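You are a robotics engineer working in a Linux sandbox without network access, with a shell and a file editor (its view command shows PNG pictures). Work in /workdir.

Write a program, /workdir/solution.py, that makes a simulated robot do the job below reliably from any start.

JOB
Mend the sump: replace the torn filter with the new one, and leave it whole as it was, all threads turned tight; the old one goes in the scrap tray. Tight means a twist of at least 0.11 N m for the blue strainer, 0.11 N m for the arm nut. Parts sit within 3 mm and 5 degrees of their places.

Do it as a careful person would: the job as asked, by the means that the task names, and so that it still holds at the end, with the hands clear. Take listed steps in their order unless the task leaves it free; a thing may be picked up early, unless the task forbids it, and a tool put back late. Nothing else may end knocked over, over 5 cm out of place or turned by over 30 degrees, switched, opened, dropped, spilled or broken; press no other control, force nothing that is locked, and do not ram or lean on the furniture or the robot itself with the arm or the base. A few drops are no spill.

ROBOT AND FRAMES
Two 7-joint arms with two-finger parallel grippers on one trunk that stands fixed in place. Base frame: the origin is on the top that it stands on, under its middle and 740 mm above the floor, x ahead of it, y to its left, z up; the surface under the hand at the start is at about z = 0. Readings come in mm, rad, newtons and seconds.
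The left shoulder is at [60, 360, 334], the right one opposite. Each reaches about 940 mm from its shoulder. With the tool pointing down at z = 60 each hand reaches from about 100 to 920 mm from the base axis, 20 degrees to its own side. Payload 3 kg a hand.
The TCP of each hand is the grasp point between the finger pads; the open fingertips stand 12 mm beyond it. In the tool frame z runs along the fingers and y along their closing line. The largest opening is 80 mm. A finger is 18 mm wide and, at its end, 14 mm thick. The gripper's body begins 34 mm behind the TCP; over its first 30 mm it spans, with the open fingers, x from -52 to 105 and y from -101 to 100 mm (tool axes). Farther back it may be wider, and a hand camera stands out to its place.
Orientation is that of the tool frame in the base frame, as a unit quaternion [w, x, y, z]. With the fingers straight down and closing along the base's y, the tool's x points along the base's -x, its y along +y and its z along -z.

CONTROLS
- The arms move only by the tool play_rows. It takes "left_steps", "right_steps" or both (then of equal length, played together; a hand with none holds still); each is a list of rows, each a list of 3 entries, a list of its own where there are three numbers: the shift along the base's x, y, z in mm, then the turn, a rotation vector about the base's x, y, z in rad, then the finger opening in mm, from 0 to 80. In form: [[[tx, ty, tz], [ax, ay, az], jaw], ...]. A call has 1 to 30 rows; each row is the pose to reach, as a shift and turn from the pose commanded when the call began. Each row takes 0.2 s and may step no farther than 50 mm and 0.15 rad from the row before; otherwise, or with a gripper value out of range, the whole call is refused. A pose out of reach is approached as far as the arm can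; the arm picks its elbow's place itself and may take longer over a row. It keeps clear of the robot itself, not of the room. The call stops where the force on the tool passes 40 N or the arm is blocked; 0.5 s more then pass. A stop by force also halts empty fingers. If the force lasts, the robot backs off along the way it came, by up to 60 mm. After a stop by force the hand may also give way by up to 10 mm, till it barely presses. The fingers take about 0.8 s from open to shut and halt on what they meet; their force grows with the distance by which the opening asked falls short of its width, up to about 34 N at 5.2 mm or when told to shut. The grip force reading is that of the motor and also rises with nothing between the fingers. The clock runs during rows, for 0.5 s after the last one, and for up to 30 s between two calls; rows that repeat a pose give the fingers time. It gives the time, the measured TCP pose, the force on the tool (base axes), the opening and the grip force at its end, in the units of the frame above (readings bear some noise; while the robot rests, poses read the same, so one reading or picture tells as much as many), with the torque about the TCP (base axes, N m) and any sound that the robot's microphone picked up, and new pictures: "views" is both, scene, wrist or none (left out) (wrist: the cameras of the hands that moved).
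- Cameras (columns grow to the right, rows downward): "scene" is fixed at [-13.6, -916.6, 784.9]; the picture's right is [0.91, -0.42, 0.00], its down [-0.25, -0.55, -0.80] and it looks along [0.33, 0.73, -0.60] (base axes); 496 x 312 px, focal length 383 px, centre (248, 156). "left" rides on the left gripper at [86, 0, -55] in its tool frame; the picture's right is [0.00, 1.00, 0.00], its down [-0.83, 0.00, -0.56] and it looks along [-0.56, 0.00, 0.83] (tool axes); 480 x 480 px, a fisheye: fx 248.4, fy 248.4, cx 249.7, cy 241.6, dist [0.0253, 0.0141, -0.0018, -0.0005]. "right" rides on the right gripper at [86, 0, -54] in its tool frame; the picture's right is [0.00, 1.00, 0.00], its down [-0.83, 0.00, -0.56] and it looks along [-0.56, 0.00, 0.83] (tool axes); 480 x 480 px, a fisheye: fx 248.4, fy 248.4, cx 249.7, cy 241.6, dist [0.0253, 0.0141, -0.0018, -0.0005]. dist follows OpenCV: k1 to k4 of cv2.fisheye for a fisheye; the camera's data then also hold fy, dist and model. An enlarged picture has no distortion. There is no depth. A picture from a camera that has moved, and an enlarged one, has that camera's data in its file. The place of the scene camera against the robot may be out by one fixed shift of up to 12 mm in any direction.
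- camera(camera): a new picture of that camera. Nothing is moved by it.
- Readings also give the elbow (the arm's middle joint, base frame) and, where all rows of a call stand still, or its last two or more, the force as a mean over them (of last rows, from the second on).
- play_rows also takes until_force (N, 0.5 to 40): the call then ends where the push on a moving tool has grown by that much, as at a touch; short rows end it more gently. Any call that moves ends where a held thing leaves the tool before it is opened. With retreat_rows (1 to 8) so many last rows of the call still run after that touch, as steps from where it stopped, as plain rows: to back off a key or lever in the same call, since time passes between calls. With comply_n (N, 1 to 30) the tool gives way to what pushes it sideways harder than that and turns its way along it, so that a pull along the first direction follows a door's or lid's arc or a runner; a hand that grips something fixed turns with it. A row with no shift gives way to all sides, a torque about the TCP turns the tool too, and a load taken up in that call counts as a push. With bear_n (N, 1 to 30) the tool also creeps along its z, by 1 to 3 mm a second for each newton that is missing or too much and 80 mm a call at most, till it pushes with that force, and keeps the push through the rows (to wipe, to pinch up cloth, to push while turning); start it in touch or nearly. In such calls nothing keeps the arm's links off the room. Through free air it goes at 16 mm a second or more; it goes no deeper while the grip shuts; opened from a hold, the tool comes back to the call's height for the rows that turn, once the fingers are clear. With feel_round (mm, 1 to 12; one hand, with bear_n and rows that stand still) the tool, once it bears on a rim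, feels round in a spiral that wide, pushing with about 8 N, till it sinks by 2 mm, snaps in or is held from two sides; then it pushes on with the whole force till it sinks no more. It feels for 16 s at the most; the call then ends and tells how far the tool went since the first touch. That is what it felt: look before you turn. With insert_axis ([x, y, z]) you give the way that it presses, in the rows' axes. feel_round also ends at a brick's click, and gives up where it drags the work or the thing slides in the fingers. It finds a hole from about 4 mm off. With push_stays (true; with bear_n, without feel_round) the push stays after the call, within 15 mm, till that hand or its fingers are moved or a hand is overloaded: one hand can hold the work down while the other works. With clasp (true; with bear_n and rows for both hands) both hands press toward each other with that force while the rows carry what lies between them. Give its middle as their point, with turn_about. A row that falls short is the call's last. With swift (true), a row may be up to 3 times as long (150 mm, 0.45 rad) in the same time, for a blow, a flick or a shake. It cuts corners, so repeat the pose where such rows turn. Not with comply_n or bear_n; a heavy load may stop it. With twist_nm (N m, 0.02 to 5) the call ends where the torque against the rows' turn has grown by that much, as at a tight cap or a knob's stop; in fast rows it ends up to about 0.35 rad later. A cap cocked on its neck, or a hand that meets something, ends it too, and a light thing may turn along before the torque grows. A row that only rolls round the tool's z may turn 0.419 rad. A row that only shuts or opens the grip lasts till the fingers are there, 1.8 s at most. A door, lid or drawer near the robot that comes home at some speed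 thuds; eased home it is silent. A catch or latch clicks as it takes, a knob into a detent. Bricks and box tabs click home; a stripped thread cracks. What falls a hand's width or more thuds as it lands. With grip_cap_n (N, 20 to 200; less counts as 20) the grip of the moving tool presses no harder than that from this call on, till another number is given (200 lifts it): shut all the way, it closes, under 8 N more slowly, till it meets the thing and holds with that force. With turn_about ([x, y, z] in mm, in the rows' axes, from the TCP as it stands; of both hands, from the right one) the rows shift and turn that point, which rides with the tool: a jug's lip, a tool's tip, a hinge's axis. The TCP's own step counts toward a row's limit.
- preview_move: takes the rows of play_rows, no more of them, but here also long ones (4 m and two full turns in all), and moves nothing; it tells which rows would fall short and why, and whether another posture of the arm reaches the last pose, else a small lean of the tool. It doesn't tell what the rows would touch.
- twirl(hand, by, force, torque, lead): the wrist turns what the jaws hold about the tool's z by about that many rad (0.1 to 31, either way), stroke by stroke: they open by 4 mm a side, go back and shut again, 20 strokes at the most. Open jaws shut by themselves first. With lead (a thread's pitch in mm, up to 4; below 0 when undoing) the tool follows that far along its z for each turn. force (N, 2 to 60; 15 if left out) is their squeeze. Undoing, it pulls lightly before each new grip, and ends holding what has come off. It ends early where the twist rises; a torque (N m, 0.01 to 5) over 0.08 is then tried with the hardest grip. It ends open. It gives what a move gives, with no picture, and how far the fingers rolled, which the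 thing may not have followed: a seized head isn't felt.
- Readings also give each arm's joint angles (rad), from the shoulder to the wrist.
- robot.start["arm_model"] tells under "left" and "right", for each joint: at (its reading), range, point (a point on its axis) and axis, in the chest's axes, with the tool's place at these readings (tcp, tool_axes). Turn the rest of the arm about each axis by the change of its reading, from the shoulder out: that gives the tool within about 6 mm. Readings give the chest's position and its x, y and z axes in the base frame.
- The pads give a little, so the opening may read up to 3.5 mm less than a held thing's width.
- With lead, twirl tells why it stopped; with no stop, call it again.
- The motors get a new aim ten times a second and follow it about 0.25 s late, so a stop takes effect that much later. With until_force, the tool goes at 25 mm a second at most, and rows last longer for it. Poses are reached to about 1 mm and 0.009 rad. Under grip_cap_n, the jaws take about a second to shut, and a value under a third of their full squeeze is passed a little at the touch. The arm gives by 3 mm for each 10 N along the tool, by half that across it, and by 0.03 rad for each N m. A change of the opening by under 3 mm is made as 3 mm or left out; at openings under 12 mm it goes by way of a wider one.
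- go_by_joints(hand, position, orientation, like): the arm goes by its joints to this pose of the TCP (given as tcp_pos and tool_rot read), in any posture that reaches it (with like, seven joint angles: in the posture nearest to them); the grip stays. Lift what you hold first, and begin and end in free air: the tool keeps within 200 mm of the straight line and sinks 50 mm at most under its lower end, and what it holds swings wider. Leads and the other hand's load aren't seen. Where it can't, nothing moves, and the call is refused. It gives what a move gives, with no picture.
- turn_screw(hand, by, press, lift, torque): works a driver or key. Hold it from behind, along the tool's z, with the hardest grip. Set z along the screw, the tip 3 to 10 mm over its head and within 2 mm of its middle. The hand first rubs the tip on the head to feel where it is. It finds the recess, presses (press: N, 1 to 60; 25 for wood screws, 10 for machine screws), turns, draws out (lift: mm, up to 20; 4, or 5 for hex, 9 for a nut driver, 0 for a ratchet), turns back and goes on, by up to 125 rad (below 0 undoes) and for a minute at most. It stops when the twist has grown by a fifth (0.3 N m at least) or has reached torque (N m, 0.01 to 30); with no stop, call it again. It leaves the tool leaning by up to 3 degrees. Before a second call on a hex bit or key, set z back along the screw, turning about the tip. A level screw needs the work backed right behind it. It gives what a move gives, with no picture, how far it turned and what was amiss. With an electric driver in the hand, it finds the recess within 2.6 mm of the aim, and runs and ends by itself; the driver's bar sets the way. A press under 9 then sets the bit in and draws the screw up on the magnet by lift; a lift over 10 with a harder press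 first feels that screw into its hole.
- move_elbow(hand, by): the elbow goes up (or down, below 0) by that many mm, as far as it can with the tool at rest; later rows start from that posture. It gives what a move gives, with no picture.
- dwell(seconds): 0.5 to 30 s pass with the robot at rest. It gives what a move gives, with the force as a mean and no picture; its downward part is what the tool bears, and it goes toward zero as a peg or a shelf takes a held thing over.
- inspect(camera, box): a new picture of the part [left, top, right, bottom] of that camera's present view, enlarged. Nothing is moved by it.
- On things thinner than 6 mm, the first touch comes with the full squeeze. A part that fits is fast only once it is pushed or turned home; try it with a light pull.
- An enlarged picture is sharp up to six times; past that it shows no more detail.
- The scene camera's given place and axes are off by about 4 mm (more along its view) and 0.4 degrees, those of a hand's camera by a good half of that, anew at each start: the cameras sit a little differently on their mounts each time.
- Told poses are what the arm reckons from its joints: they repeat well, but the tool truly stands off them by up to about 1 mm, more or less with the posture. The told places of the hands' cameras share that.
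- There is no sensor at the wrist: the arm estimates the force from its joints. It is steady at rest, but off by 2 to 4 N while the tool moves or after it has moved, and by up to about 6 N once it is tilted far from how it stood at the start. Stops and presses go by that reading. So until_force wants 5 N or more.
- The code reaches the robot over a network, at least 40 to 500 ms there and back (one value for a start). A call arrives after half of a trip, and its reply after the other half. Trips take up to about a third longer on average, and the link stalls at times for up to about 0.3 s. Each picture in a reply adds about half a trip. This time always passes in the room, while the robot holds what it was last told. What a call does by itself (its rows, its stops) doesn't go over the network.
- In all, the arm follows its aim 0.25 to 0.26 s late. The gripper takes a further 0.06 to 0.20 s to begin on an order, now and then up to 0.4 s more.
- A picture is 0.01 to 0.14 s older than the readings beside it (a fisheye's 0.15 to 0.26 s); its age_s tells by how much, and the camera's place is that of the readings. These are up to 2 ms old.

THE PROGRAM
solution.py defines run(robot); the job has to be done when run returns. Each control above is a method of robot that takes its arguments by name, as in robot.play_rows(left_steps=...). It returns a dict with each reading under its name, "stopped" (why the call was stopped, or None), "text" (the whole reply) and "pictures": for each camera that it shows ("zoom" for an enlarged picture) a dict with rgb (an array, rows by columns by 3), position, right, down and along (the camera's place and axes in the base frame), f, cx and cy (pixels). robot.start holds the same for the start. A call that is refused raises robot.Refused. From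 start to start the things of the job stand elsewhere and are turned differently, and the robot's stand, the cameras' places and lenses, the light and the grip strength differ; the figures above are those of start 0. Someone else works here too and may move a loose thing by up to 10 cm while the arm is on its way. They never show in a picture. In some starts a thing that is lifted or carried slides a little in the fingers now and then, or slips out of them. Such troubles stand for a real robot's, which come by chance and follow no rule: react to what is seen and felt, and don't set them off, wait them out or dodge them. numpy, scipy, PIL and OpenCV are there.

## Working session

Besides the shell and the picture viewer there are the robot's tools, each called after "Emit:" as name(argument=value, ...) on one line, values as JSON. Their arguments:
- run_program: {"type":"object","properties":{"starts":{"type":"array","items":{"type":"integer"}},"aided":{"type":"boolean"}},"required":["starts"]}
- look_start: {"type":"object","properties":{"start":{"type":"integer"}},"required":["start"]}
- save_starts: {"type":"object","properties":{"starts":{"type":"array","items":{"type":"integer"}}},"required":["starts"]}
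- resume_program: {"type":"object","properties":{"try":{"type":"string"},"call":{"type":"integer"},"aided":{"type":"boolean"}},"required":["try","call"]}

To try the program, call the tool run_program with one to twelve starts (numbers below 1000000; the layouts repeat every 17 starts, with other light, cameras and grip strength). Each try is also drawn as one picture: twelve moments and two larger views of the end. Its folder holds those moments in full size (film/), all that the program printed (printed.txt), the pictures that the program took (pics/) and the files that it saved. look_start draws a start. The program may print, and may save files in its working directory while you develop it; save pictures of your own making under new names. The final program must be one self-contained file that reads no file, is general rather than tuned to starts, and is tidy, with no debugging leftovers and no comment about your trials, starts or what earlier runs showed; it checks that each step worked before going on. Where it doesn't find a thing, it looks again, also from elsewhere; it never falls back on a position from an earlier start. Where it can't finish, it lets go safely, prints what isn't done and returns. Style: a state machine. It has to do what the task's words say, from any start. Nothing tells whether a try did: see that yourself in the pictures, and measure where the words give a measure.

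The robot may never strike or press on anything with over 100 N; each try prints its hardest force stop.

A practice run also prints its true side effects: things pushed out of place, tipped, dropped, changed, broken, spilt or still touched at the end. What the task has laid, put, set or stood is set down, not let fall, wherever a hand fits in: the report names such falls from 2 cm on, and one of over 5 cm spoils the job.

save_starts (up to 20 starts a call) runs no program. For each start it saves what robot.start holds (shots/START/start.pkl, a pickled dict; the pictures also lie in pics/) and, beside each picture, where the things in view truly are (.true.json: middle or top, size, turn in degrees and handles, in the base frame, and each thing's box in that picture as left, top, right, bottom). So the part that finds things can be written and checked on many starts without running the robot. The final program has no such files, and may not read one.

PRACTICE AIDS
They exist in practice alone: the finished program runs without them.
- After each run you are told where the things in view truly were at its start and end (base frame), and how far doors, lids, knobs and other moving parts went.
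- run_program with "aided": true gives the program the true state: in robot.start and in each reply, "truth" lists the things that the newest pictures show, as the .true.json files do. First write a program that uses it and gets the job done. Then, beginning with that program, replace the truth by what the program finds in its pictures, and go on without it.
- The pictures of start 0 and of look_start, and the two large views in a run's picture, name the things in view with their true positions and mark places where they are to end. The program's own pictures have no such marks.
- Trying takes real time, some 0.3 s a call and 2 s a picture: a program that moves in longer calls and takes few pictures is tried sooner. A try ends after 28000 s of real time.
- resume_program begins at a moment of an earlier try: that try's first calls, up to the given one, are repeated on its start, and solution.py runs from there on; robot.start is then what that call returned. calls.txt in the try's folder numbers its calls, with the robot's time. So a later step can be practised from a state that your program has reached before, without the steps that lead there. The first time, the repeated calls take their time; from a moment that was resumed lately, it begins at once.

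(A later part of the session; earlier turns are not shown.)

```bash
cd /workdir && ls && wc -l src/* && cat build.sh ed.py && cat src/a_geom.py src/b_parts.py
```

```text
__pycache__
bare.py
base_x.py
build.sh
cam_x.py
dv.py
ed.py
ev_align.py
ev_cal.py
ev_col.py
ev_grip.py
ev_hand.py
ev_sight.py
ev_start.py
fit2.py
fit3.py
fitdims.py
hook.py
kin_x.py
lg.sh
mont.py
pics
runs
shots
solution.py
src
src_v1
start0
t1.py
t2.py
tmp
  217 src/a_geom.py
  185 src/b_parts.py
  269 src/c_vision.py
  242 src/d_arm.py
  169 src/e_bench.py
  190 src/f_scout.py
  276 src/g_fitter.py
  159 src/h_job.py
  104 src/z_dev.py
 1811 total
#!/bin/bash
# usage: build.sh final | build.sh [resume-state.pkl] [hook.py]
cd /workdir
if [ "$1" = final ]; then cat src/[a-y]_*.py > solution.py
else (cat src/[a-y]_*.py; echo; echo "RESUME = '${1:+/workdir/$1}'"; echo "HOOK = '${2:+/workdir/$2}'"; cat src/z_dev.py) > solution.py; fi
python3 -m py_compile solution.py && wc -l solution.py
def edit(p,*pairs):
    s=open(p).read()
    for a,b in pairs:
        if isinstance(a,tuple):
            i=s.index(a[0]); j=s.index(a[1],i) if a[1] else len(s); s=s[:i]+b+s[j:]
        else:
            assert a in s,(p,a); s=s.replace(a,b)
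    open(p,'w').write(s)
"""Mend the dishwasher sump: swap the torn filter for the new one and close the sump up again.

Lengths are in mm and poses are 4 x 4 matrices in the base frame. Things are found with the hand
cameras, by fitting models of the parts to the pictures.
"""
import math
from collections import Counter
from dataclasses import dataclass, replace
from enum import Enum
from functools import lru_cache

import cv2
import numpy as np
from scipy import ndimage
from scipy.spatial.transform import Rotation

# ---------------------------------------------------------------------------------------------
# Poses
# ---------------------------------------------------------------------------------------------

TOOL_DOWN = np.diag([-1.0, 1.0, -1.0, 1.0])


def pose(shift=(0, 0, 0), turn=(0, 0, 0)):
    """The pose with this shift and this rotation vector."""
    matrix = np.eye(4)
    matrix[:3, :3] = Rotation.from_rotvec(turn).as_matrix()
    matrix[:3, 3] = shift
    return matrix


def flat(x, y, z=0.0, yaw=0.0):
    """An upright pose; yaw is in degrees."""
    return pose((x, y, z), (0, 0, math.radians(yaw)))


def tool_pose(point, yaw, tilt=0.0):
    """The tool pointing down, leaning by tilt about its closing line (camera low if above 0)."""
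    return flat(*point, yaw) @ pose(turn=(0, -math.radians(tilt), 0)) @ TOOL_DOWN


def inverse(matrix):
    return np.linalg.inv(matrix)


def apply(matrix, points):
    return np.asarray(points, float) @ matrix[:3, :3].T + matrix[:3, 3]


def lifted(matrix, height):
    return pose((0, 0, height)) @ matrix


def about(point, motion):
    """The motion, carried out about this point instead of the origin."""
    return pose(point) @ motion @ pose(np.negative(point))


def turn_of(matrix):
    return Rotation.from_matrix(matrix[:3, :3]).as_rotvec()


def angle_between(first, second):
    return math.degrees(np.linalg.norm(turn_of(first @ inverse(second))))


def yaw_of(matrix):
    """The heading in degrees, read from the y axis, which a lean of the tool leaves level."""
    return math.degrees(math.atan2(-matrix[0, 1], matrix[1, 1]))


def lean_of(matrix):
    """The angle in degrees between the pose's z axis and straight up."""
    return math.degrees(math.acos(np.clip(matrix[2, 2], -1, 1)))


def gap(first, second):
    """The level distance between two poses."""
    return float(np.linalg.norm(first[:2, 3] - second[:2, 3]))


def wrapped(degrees):
    return (degrees + 180.0) % 360.0 - 180.0


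# ---------------------------------------------------------------------------------------------
# Shapes
# ---------------------------------------------------------------------------------------------

class Solid:
    """A convex outline (counter-clockwise) drawn up from z0 to z1."""

    def __init__(self, outline, z0, z1, smooth=False):
        self.outline = np.array(outline, float)
        self.z0, self.z1, self.smooth = z0, z1, smooth
        sides = np.roll(self.outline, -1, 0) - self.outline
        outward = np.c_[sides[:, 1], -sides[:, 0]] / np.linalg.norm(sides, axis=1)[:, None]
        self.normals = np.r_[np.c_[outward, np.zeros(len(outward))], [[0, 0, 1], [0, 0, -1]]]
        self.offsets = np.r_[(outward * self.outline).sum(1), z1, -z0]
        self.corners = np.r_[self.ring(z0), self.ring(z1)]
        ends = np.r_[np.roll(self.ring(z0), -1, 0), np.roll(self.ring(z1), -1, 0)]
        self.skin = self.corners if smooth else np.r_[self.corners, (self.corners + ends) / 2]

    def ring(self, z):
        return np.c_[self.outline, np.full(len(self.outline), z)]

    def hides(self, points, eye):
        """Which points are hidden from the eye by this solid."""
        outside = points @ self.normals.T - (self.offsets - 0.3)
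        rate = (eye - points) @ self.normals.T
        with np.errstate(divide="ignore", invalid="ignore"):
            crossing = -outside / rate
        enter = np.where(rate < 0, crossing, 0).max(1)
        leave = np.where(rate >= 0, crossing, 1).min(1)
        return np.maximum(enter, 0) < np.minimum(leave, 1)

    def uprights(self, eye):
        """The upright edges that show: every corner, or the two sides of a round solid."""
        if not self.smooth:
            return self.outline
        centre = self.outline.mean(0)
        radius = np.linalg.norm(self.outline[0] - centre)
        away = eye[:2] - centre
        if np.linalg.norm(away) < 1.05 * radius:
            return np.zeros((0, 2))
        spread = math.acos(radius / np.linalg.norm(away))
        angles = math.atan2(away[1], away[0]) + np.array([-spread, spread])
        return centre + radius * np.c_[np.cos(angles), np.sin(angles)]


def circle(radius, x=0.0, y=0.0):
    angles = np.arange(36) * math.tau / 36
    return np.c_[x + radius * np.cos(angles), y + radius * np.sin(angles)]


def rectangle(x0, x1, y0, y1):
    return np.array([[x0, y0], [x1, y0], [x1, y1], [x0, y1]], float)


def rounded_rectangle(half_x, half_y, radius):
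    angles = np.radians([quarter + part for quarter in (0, 90, 180, 270) for part in (1, 45, 89)])
    outward = np.c_[np.cos(angles), np.sin(angles)]
    return np.sign(outward) * [half_x - radius, half_y - radius] + radius * outward


def cylinder(radius, z0, z1, x=0.0, y=0.0):
    return Solid(circle(radius, x, y), z0, z1, smooth=True)


def block(x0, x1, y0, y1, z0, z1):
    return Solid(rectangle(x0, x1, y0, y1), z0, z1)


def along_line(starts, ends, spacing=3.0):
    """Points and directions spread over straight pieces."""
    points, directions = [np.zeros((0, 3))], [np.zeros((0, 3))]
    for start, end in zip(starts, ends):
        length = np.linalg.norm(end - start)
        count = max(1, int(length / spacing))
        points.append(start + ((np.arange(count) + 0.5) / count)[:, None] * (end - start))
        directions.append(np.tile((end - start) / length, (count, 1)))
    return np.concatenate(points), np.concatenate(directions)


class Shape:
    """Solids that hide what is behind them, and the loops of edges that show in a picture."""

    def __init__(self, solids, loops):
        self.solids, self.loops = solids, loops
        rings = [np.c_[outline, np.full(len(outline), z)] for outline, z in loops]
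        self.points, self.directions = along_line(
            np.concatenate(rings), np.concatenate([np.roll(ring, -1, 0) for ring in rings]))
        self.corners = np.concatenate([solid.corners for solid in solids])

    def edges(self, eye):
        """Points and directions of the edges, with the upright ones as the eye sees them."""
        feet, heads = [], []
        for solid in self.solids:
            for x, y in solid.uprights(eye):
                if solid.z1 - solid.z0 > 6:
                    feet.append(np.array([x, y, solid.z0 + 1]))
                    heads.append(np.array([x, y, solid.z1 - 2]))
        points, directions = along_line(feet, heads, 2.0)
        return np.r_[self.points, points], np.r_[self.directions, directions]

    def hides(self, points, eye):
        return np.any([solid.hides(points, eye) for solid in self.solids], axis=0)

    def bottom(self, where):
        return apply(where, self.corners)[:, 2].min()

    def top(self, where):
        return apply(where, self.corners)[:, 2].max()


def joined(placed):
    """One shape from (shape, upright pose) pairs."""
    solids, loops = [], []
    for shape, where in placed:
        turn, shift, rise = where[:2, :2].T, where[:2, 3], where[2, 3]
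        solids += [Solid(s.outline @ turn + shift, s.z0 + rise, s.z1 + rise, s.smooth)
                   for s in shape.solids]
        loops += [(outline @ turn + shift, z + rise) for outline, z in shape.loops]
    return Shape(solids, loops)


def cloud(solids, spacing=12.0):
    """Points all over the solids' surfaces, for clearance tests."""
    clouds = []
    for solid in solids:
        spans = zip(solid.corners.min(0), solid.corners.max(0))
        axes = [np.linspace(low, high, 2 + int((high - low) / spacing)) for low, high in spans]
        points = np.stack(np.meshgrid(*axes), -1).reshape(-1, 3)
        depth = (solid.offsets - points @ solid.normals.T).min(1)
        clouds += [points[(depth > -0.5) & (depth < spacing / 2)], solid.corners[::3]]
    return np.concatenate(clouds)

# ---------------------------------------------------------------------------------------------
# The things of the job. Each has its origin under its middle; the sump's long axis is its y.
# ---------------------------------------------------------------------------------------------

SPINDLE_Y, WELL_Y = -45.0, 40.0
TRAY_FLOOR = 4.0


def frame(half_x, half_y, wall, z0, z1):
    """Four walls round a hollow."""
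    x, y = half_x - wall, half_y - wall
    return [block(-half_x, -x, -half_y, half_y, z0, z1), block(x, half_x, -half_y, half_y, z0, z1),
            block(-x, x, -half_y, -y, z0, z1), block(-x, x, y, half_y, z0, z1)]


def sump_shape():
    board, box = rectangle(-85.2, 85.2, -130.2, 130.2), rectangle(-66, 66, -100, 100)
    solids = [Solid(board, 0, 11.2), Solid(box, 11.2, 50), *frame(66, 100, 11, 50, 70),
              *frame(66, 100, 3, 70, 76.5), cylinder(12, 50, 112, y=SPINDLE_Y),
              cylinder(7, 112, 135, y=SPINDLE_Y), cylinder(5, 135, 148, y=SPINDLE_Y)]
    return Shape(solids, [(board, 11.2), (box, 11.2), (box, 76.5), (circle(25, y=WELL_Y), 50)])


def nut_shape():
    return Shape([cylinder(15.35, 0, 15.1), cylinder(11.7, 15.1, 20.6)],
                 [(circle(5.5), 0), (circle(15.35), 0), (circle(15.35), 15.1), (circle(11.7), 20.6)])


def spray_arm_shape():
    blade = np.array([[13.6, 15], [19, 60], [8.2, 150], [-8.2, 150], [-19, 60], [-13.6, 15]])
    rings = [(circle(radius), z) for radius in (20.6, 8.5) for z in (0, 21.5)]
    blades = [(side * blade, z) for side in (1, -1) for z in (5, 15.5)]
    nozzles = [(circle(2.6, y=side * y), 18.5) for side in (1, -1) for y in (50, 79.5, 108, 135)]
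    return Shape([cylinder(20.6, 0, 21.5), Solid(blade, 5, 15.5), Solid(-blade, 5, 15.5)],
                 rings + blades + nozzles)


def strainer_shape():
    basket = [cylinder(13.3, 0, 5), cylinder(15.5, 5, 10), cylinder(17.2, 10, 25.8)]
    rings = ((13.1, 0), (17.2, 25.8), (24.9, 25.8), (24.9, 29.4), (16.3, 29.4), (16.3, 49.3))
    return Shape(basket + [cylinder(24.9, 25.8, 29.4), cylinder(16.3, 29.4, 49.3)],
                 [(circle(radius), z) for radius, z in rings])


def screen_shape():
    plate, fin = rectangle(-61, 61, -95.3, 95.3), rectangle(-24.6, 24.6, -12.8, -2.2)
    return Shape([Solid(plate, 0, 2), Solid(fin, 2, 20)],
                 [(plate, 2), (fin, 2), (fin, 20), (circle(18.1, y=WELL_Y), 2),
                  (circle(15.5, y=SPINDLE_Y), 2)])


def filter_shape():
    rings = ((23.8, 0), (19.9, 0), (24.1, 56.4), (19.9, 56.4))
    return Shape([cylinder(23.9, 0, 56.4)], [(circle(radius), z) for radius, z in rings])


def tray_shape():
    return Shape([block(-60, 60, -50, 50, 0, TRAY_FLOOR), *frame(63, 53, 4, TRAY_FLOOR, 23)],
                 [(rounded_rectangle(65, 54.8, 10.8), 23.4)])


def finger_solids(opening):
    """The two fingers in the tool's frame, tips first."""
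    solids = []
    for side in (1, -1):
        for half_width, near, far, z0, z1 in ((10, -0.5, 15, -4, 13), (10.5, -0.5, 20, -12, -4),
                                              (11.5, 5, 26, -20, -12), (12, 10, 29, -34, -20)):
            ys = sorted((side * (opening / 2 + near), side * (opening / 2 + far)))
            solids.append(block(-half_width, half_width, *ys, z0, z1))
    return solids


@dataclass
class Grip:
    """A way of holding a thing."""
    pose: np.ndarray              # the thing's, in the tool
    width: float                  # between the fingers
    for_sump: bool = False        # whether the thing can go in and out of its seat so

    @property
    def opening(self):
        """Of the fingers on their way down round the thing."""
        return min(self.width + 20, 80)


def grips(point, width, yaws=(0,), tilts=(0,), for_sump=False):
    return [Grip(inverse(tool_pose(point, yaw, tilt)), width, for_sump) for tilt in tilts for yaw in yaws]


@dataclass(eq=False)
class Thing:
    name: str
    shape: Shape
    colour: str = "plain"
    round: bool = False
    leans: tuple = ()             # about its y axis, at which it may also lie after a fall
    grips: list = ()              # for when it is upright; the usual one first
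    waists: tuple = ()            # (z, width) where it is held when it isn't: from its top, its foot
    seat: np.ndarray = None       # its pose in the sump
    entry: float = 0.0            # how high above its seat it first meets a close fit
    seat_yaws: tuple = ()         # between which the hand fits round it there; none if all do
    pitch: float = 0.0            # of its thread
    thread: float = 0.0           # how far it sinks from the thread's start to its seat
    pose: np.ndarray = None       # where it is; None while it is carried or lost
    last: np.ndarray = None       # where it was before it was picked up or got lost
    fell: bool = False            # so that it may be any way up
    seated: bool = False          # in its seat, or on its thread
    undone: float = 0.0           # how far up its thread it then is
    fitted: bool = False          # in the place where it is to end, tight and checked

    def __post_init__(self):
        corners = self.shape.corners
        self.middle = np.array([0, 0, corners[:, 2].max() / 2])
        self.radius = np.linalg.norm(corners - self.middle, axis=1).max()
        self.cloud = cloud(self.shape.solids)
        self.rests = [self.resting(pose(turn=(0, math.radians(lean), 0))) for lean in (0, *self.leans)]

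    def resting(self, where):
        """Turned as at where, but lying on the table with its middle over the origin."""
        return pose(-np.r_[apply(where, self.middle)[:2], self.shape.bottom(where)]) @ where

    def spins(self, where):
        """Whether a turn about the upright makes no difference to it at this pose."""
        return self.round and abs(where[2, 2]) > 0.97

    def motion(self, before, after):
        """What takes it from one pose to the other; a spin that makes no difference is left out."""
        if self.spins(before) and before[:3, 2] @ after[:3, 2] > 0.99:
            return pose(after[:3, 3] - before[:3, 3])
        return after @ inverse(before)

    def in_sump(self):
        return lifted(self.seat, self.undone)

    def lose(self, last, fell=False):
        self.pose, self.last, self.fell = None, last, fell or self.fell
        self.seated = self.fitted = False

    def is_upright(self):
        return lean_of(self.pose) < (14 if self.round else 40)

    def grips_now(self):
        """The ways of holding it as it lies."""
        if self.is_upright():
            return self.grips
        axis, options = self.pose[:3, 2], []
        heading = math.degrees(math.atan2(axis[1], axis[0]))
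        for yaw in (heading, heading + 180) if self.round else ():
            for tilt in (-50, -44, -36, -24, -12, 0, 12, 20, 26):
                tool = tool_pose((0, 0, 0), yaw, tilt)
                z, width = self.waists[int(tool[:3, 2] @ axis > 0)]
                tool[:3, 3] = apply(self.pose, (0, 0, z)) - 6 * tool[:3, 2]
                options.append(Grip(inverse(tool) @ self.pose, width))
        return options


def make_things():
    """The things of the job by name."""
    aslant = (-20, -35, -50, -65, 20, 35)
    filter_data = dict(round=True, leans=(90,), seat=flat(0, WELL_Y, 12), entry=38, seat_yaws=(-90,),
                       waists=((28.2, 48), (28.2, 48)),
                       grips=grips((0, 0, 52), 48, for_sump=True) + grips((0, 0, 50), 48, tilts=aslant))
    things = [
        Thing("arm nut", nut_shape(), round=True, leans=(90, 180), seated=True,
              seat=flat(0, SPINDLE_Y, 135), entry=13, pitch=2, thread=12, waists=((14, 31), (2, 31)),
              grips=grips((0, 0, 14.5), 31, for_sump=True) + grips((0, 0, 17.5), 31, tilts=aslant)),
        Thing("spray arm", spray_arm_shape(), leans=(90, 180), seated=True,
              seat=flat(0, SPINDLE_Y, 112), entry=23,
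              grips=grips((0, 0, 15), 40, (-90, 90), for_sump=True)
              + grips((0, 0, 17.5), 40, (-90, 90), (-25,))
              + [grip for y, width in ((60, 38), (-60, 38), (105, 29), (-105, 29))
                 for grip in grips((0, y, 14.5), width, (-90, 90))]),
        Thing("blue strainer", strainer_shape(), "blue", round=True, leans=(67, 113, 180), seated=True,
              seat=flat(0, WELL_Y, 47), entry=25, seat_yaws=(-135, -45), pitch=4, thread=3.2,
              waists=((41, 33), (15, 32)),
              grips=grips((0, 0, 45), 33, for_sump=True) + grips((0, 0, 47), 33, tilts=aslant)),
        Thing("steel screen", screen_shape(), seated=True, seat=flat(0, 0, 70), entry=42,
              grips=grips((0, -3, 17.5), 50, (90,), (0, -12), for_sump=True)
              + grips((0, -7.5, 19.5), 50, (-90, 90), (0, -25))
              + grips((0, -7.5, 19.5), 11, (0, 180), (0, -25))),
        Thing("torn filter", filter_shape(), seated=True, **filter_data),
        Thing("filter", filter_shape(), **filter_data),
        Thing("scrap tray", tray_shape(), "red"),
        Thing("sump", sump_shape(), "any")]
    return {thing.name: thing for thing in things}
```

```bash
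cd /workdir && cat src/c_vision.py
```

```text
# ---------------------------------------------------------------------------------------------
# Seeing
# ---------------------------------------------------------------------------------------------

ON_A_TOP = np.array([50, 50, 1e-3, 1e-5, 1e-5, 1.0])    # how free a pose is: shifts, then turns
IN_THE_GRIP = np.array([5, 0.7, 5, 0.01, 0.2, 0.02])
NEARLY_LEVEL = np.array([5, 5, 2, 0.005, 0.005, 0.02])
ANY_WAY = np.array([10, 10, 10, 0.2, 0.2, 0.2])
MOUNT_PLAY = np.array([2.5, 2.5, 2.5, 0.006, 0.006, 0.006])
FROM_AFAR = (18, 14, 12, 10, 8, 6, 4, 3, 2.5)             # how many pixels off an edge is sought, step by step
FROM_NEAR = (4, 3, 2.5)


def told_pose(picture):
    """The camera's pose as the robot tells it."""
    columns = np.column_stack([picture[key] for key in ("right", "down", "along", "position")])
    return np.r_[columns, [[0, 0, 0, 1]]]


def white_of(picture):
    """The log colour of the gripper's white body, which every picture shows at its foot."""
    return np.median(np.log(picture["rgb"][-30:-4, 190:310].reshape(-1, 3) + 4.0), axis=0)


def colour_masks(rgb, white):
    """Masks of the colours that matter."""
    red, green, blue = np.moveaxis(np.log(cv2.GaussianBlur(rgb, (0, 0), 1.0) + 4) - white, -1, 0)
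    warm, yellow = red - green, green - blue
    masks = {"green": (warm < -0.115) & (yellow > -0.03) & (yellow - warm > 0.19),
             "red": (warm > 0.55) & (yellow < 0.35),
             "blue": (warm < -0.1) & (yellow < -0.15)}
    masks["plain"] = ~np.any(list(masks.values()), axis=0)
    masks["any"] = ~masks["green"]
    masks["brown"] = (warm > 0.2) & (yellow > 0.38)
    return {name: mask.astype(np.float32) for name, mask in masks.items()}


class View:
    """A picture that this arm's camera has just taken."""

    def __init__(self, picture, arm):
        self.picture, self.tool = picture, arm.tool
        self.told = told_pose(picture)
        self.remount(arm.mount)
        rgb = picture["rgb"].astype(np.float32)
        self.log = np.log(cv2.GaussianBlur(rgb, (0, 0), 0.7) + 8)
        self.usable = self.free_of_hand(rgb, arm.opening)
        self.colours = colour_masks(rgb, arm.white)

    def remount(self, mount):
        """Take the camera to sit off its told place by mount."""
        self.camera = self.told @ mount
        self.to_camera = inverse(self.camera)
        self.eye = self.camera[:3, 3]

    def pixels(self, local):
        """Where points that are given in the camera's axes show in the fisheye picture."""
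        lens = self.picture
        side = np.hypot(local[..., 0], local[..., 1]) + 1e-9
        angle = np.minimum(np.arctan2(side, local[..., 2]), 1.7)
        scale = angle * np.polyval([*lens["dist"][::-1], 1.0], angle ** 2) / side
        return np.stack([lens["cx"] + lens["f"] * scale * local[..., 0],
                         lens["cy"] + lens["fy"] * scale * local[..., 1]], -1)

    def project(self, points):
        return self.pixels(apply(self.to_camera, points))

    def read(self, image, pixels):
        """The image's values at these pixels; zero outside of it."""
        grid = pixels.astype(np.float32).reshape(-1, pixels.shape[-2], 2)
        values = cv2.remap(image, grid, None, cv2.INTER_LINEAR)
        return values.reshape(pixels.shape[:-1] + image.shape[2:])

    def paint(self, image, solids, where, value=1):
        for solid in solids:
            hull = cv2.convexHull(self.project(apply(where, solid.skin)).astype(np.float32))
            cv2.fillConvexPoly(image, np.round(hull * 8).astype(np.int32), value, shift=3)
        return image

    def free_of_hand(self, rgb, opening):
        """One where the picture shows the room: inside the lens's circle, and not the gripper."""
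        rows, columns = np.indices(rgb.shape[:2])
        inside = np.hypot(columns - self.picture["cx"], rows - self.picture["cy"]) < 276
        usable = inside.astype(np.float32)
        usable[:2] = usable[-2:] = usable[:, :2] = usable[:, -2:] = 0
        self.paint(usable, finger_solids(opening), self.tool, 0.0)
        brow = self.project(apply(self.tool, [(19, y, -32) for y in range(-120, 121, 10)]))
        below = np.r_[brow, [[2 * rgb.shape[1], 2 * rgb.shape[0]], [-rgb.shape[1], 2 * rgb.shape[0]]]]
        cv2.fillPoly(usable, [np.round(below).astype(np.int32)], 0.0)
        return usable

    def hidden_by(self, others):
        """The usable part of the picture, without what these (shape, pose) pairs cover."""
        covered = np.zeros_like(self.usable)
        for shape, where in others:
            self.paint(covered, shape.solids, where)
        return self.usable * (1 - cv2.dilate(covered, np.ones((5, 5))))


def shown_edges(view, shape, where, others):
    """The shape's edge points that the view shows, and their normals in the picture."""
    eye = apply(inverse(where), view.eye)
    points, directions = shape.edges(eye)
    world = apply(where, points)
    pixels = view.project(world)
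    keep = ~shape.hides(points, eye) & (view.read(view.usable, pixels) > 0.99)
    for other, other_where in others:
        back = inverse(other_where)
        keep &= ~other.hides(apply(back, world), apply(back, view.eye))
    tangents = view.project(apply(where, points + directions)) - pixels
    tangents /= np.linalg.norm(tangents, axis=1)[:, None] + 1e-9
    return points[keep], pixels[keep], np.c_[-tangents[:, 1], tangents[:, 0]][keep]


def nearest_edges(view, pixels, normals, reach):
    """How far along each normal the picture's likeliest edge lies, and how strong it is."""
    steps = np.arange(-reach - 1, reach + 1.01, 0.5)
    line = pixels[:, None] + steps[:, None] * normals[:, None]
    sideways = (normals[:, ::-1] * [1, -1])[:, None]
    profile = sum(view.read(view.log, line + k * sideways) for k in (-1, 0, 1)) / 3
    slope = profile[:, 2:] - profile[:, :-2]
    shade = slope.mean(-1, keepdims=True)
    strength = np.sqrt(shade[..., 0] ** 2 + 3 * ((slope - shade) ** 2).sum(-1))
    before, middle, after = strength[:, :-2], strength[:, 1:-1], strength[:, 2:]
    peaks = (middle >= before) & (middle > after) & (view.read(view.usable, line)[:, 2:-2] > 0.99)
    best = np.argmax(peaks * np.sqrt(middle) * np.exp(-(steps[2:-2] / reach) ** 2), axis=1)
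    before, middle, after, peaks = (a[np.arange(len(best)), best]
                                    for a in (before, middle, after, peaks))
    fine = 0.25 * (after - before) / np.maximum(2 * middle - before - after, 1e-6)
    return steps[2:-2][best] + np.clip(fine, -0.25, 0.25), middle * peaks


def fit_edges(views, shape, start, others=(), freedom=ON_A_TOP, axes=None, mount=None,
              reaches=(8, 6, 4, 3, 2.5, 2.5)):
    """Move the shape till its edges lie on those in the views; with a mount, fit the camera's too.

    Returns the pose, the share of the shown edges that it explains, and the mount.
    """
    spread = freedom if mount is None else np.r_[freedom, MOUNT_PLAY]
    axes = pose(apply(start, shape.corners.mean(0))) if axes is None else axes
    change, share = np.zeros(len(spread)), 0.0

    def place(values):
        if mount is not None:
            for view in views:
                view.remount(mount @ pose(values[6:9], values[9:]))
        return axes @ pose(values[:3], values[3:6]) @ inverse(axes) @ start

    for reach in reaches:
        where = place(change)
        shown = [shown_edges(view, shape, where, others) for view in views]
        if min(len(points) for points, _, _ in shown) < 12:
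            return where, 0.0, mount
        found = [nearest_edges(view, pixels, normals, reach)
                 for view, (_, pixels, normals) in zip(views, shown)]
        offsets, strengths = (np.concatenate(values) for values in zip(*found))

        def moved(values):
            there = place(values)
            return np.concatenate([((view.project(apply(there, points)) - pixels) * normals).sum(1)
                                   for view, (points, pixels, normals) in zip(views, shown)])

        slopes = np.column_stack([moved(change + step) * 100 for step in np.diag(spread / 100)])
        step, misses = np.zeros(len(spread)), offsets
        for width in (reach, reach / 2, reach / 3, reach / 4):
            weights = np.minimum(strengths / 0.06, 1) ** 2 / (1 + (misses / width) ** 2) ** 2
            step = np.linalg.solve(slopes.T @ (weights[:, None] * slopes) + np.eye(len(spread)),
                                   slopes.T @ (weights * offsets) - change / spread)
            misses = offsets - slopes @ step
        change = change + step * spread
        share = float(np.mean((abs(misses) < 1.0) & (strengths > 0.025)))
    where = place(change)
    return where, share, None if mount is None else mount @ pose(change[6:9], change[9:])


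def outline_score(view, shape, where, usable, colour):
    """Near one if this colour fills the shape's outline in the picture and stops there."""
    own = view.paint(np.zeros(usable.shape, np.uint8), shape.solids, where)
    left, top, width, height = cv2.boundingRect(own)
    box = np.s_[max(top - 8, 0):top + height + 8, max(left - 8, 0):left + width + 8]
    own, usable, mask = own[box], usable[box], view.colours[colour][box]
    halo = (cv2.dilate(own, np.ones((13, 13))) - cv2.dilate(own, np.ones((3, 3)))) * usable
    inside = own * usable
    if inside.sum() < max(30, 0.4 * own.sum()) or halo.sum() < 30:
        return None
    return float((mask * inside).sum() / inside.sum() - (mask * halo).sum() / halo.sum())


def is_gone(view, thing, usable):
    """Whether the view shows bare table where the thing should be."""
    inside = view.paint(np.zeros_like(usable), thing.shape.solids, thing.pose) * usable
    return (view.colours["green"] * inside).sum() > max(60, 0.35 * inside.sum())


def likely_places(view, thing, rest, usable, near, span, count=3, cell=4.0):
    """Poses within span of near where a plan of the picture looks like the thing resting so."""
    half = int((thing.radius + 40) / cell)
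    axis = np.arange(-int(span / cell) - half, int(span / cell) + half + 1) * cell
    xs, ys = np.meshgrid(near[0] + axis, near[1] + axis)
    pixels = view.project(np.stack([xs, ys, np.full_like(xs, apply(rest, thing.middle)[2])], -1))
    seen = view.read(usable, pixels)
    plan = view.read(view.colours[thing.colour], pixels) * seen + 0.4 * (1 - seen)
    yaws = [0] if thing.spins(rest) else range(0, 180, 6 if thing.radius > 100 else 15)
    responses = []
    for yaw in yaws:
        own = np.zeros((2 * half + 1, 2 * half + 1), np.float32)
        for solid in thing.shape.solids:
            corners = apply(flat(0, 0, 0, yaw) @ rest, solid.corners)[:, :2] / cell + half
            cv2.fillConvexPoly(own, cv2.convexHull(np.round(corners).astype(np.int32)), 1.0)
        halo = cv2.dilate(own, np.ones((13, 13))) - cv2.dilate(own, np.ones((5, 5)))
        responses.append(cv2.matchTemplate(plan, own / own.sum() - halo / halo.sum(), cv2.TM_CCORR))
    responses = np.array(responses)
    best = responses.max(0)
    peaks = np.argwhere((best == ndimage.maximum_filter(best, 9)) & (best > 0.25))
    peaks = sorted(peaks, key=lambda peak: -best[tuple(peak)])[:count]
    return [flat(xs[r + half, c + half], ys[r + half, c + half], 0,
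                 yaws[int(np.argmax(responses[:, r, c]))]) @ rest for r, c in peaks]


class Search:
    """The search for a thing in some views, among other things that may hide it."""

    def __init__(self, views, thing, others):
        self.views, self.thing, self.others = views, thing, others
        self.usable = [view.hidden_by(others) for view in views]

    def outline(self, where, colour=None):
        """The outline score, as a mean over the views that show the thing at where."""
        scores = [outline_score(view, self.thing.shape, where, usable, colour or self.thing.colour)
                  for view, usable in zip(self.views, self.usable)]
        return np.mean([score for score in scores if score is not None] or [0.0])

    def turned(self, where, degrees):
        return about(apply(where, self.thing.middle), flat(0, 0, 0, degrees)) @ where

    def slide(self, where, steps=(10, 5, 2.5)):
        """Shift and turn the thing on its top to the best outline score. Returns that and the pose."""
        score = self.outline(where)
        for step in steps:
            for _ in range(12):
                trials = [flat(x, y) @ where for x, y in ((step, 0), (-step, 0), (0, step), (0, -step))]
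                if not self.thing.spins(where):
                    trials += [self.turned(where, math.degrees(arc / self.thing.radius)) for arc in (step, -step)]
                scores = [self.outline(trial) for trial in trials]
                if max(scores) <= score + 1e-4:
                    break
                score, where = max(scores), trials[int(np.argmax(scores))]
        return score, where

    def judge(self, start, **options):
        """Fit the thing's edges. Returns how well it then fits, 2 at best, and its pose."""
        where, share, _ = fit_edges(self.views, self.thing.shape, start, self.others, **options)
        stained = self.outline(where, "brown") > 0.12
        if share < 0.4 or ("filter" in self.thing.name and stained != ("torn" in self.thing.name)):
            return 0.0, where
        return share + self.outline(where), where

    def on_table(self, near, span, rest):
        """(quality, pose) for the places within span of near where the thing may be resting so."""
        guesses = [self.slide(guess) for view, usable in zip(self.views, self.usable)
                   for guess in likely_places(view, self.thing, rest, usable, near, span)]
        found, tried = [], []
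        for score, guess in sorted(guesses, key=lambda entry: -entry[0]):
            middle = apply(guess, self.thing.middle)
            if score > 0.45 and all(np.linalg.norm(middle - other) > 20 for other in tried):
                tried.append(middle)
                turns = [0] if self.thing.spins(rest) else range(0, 360, 45 if self.thing.radius < 50 else 180)
                found += [self.judge(self.slide(self.turned(guess, turn), (2.5,))[1]) for turn in turns]
        return found
```

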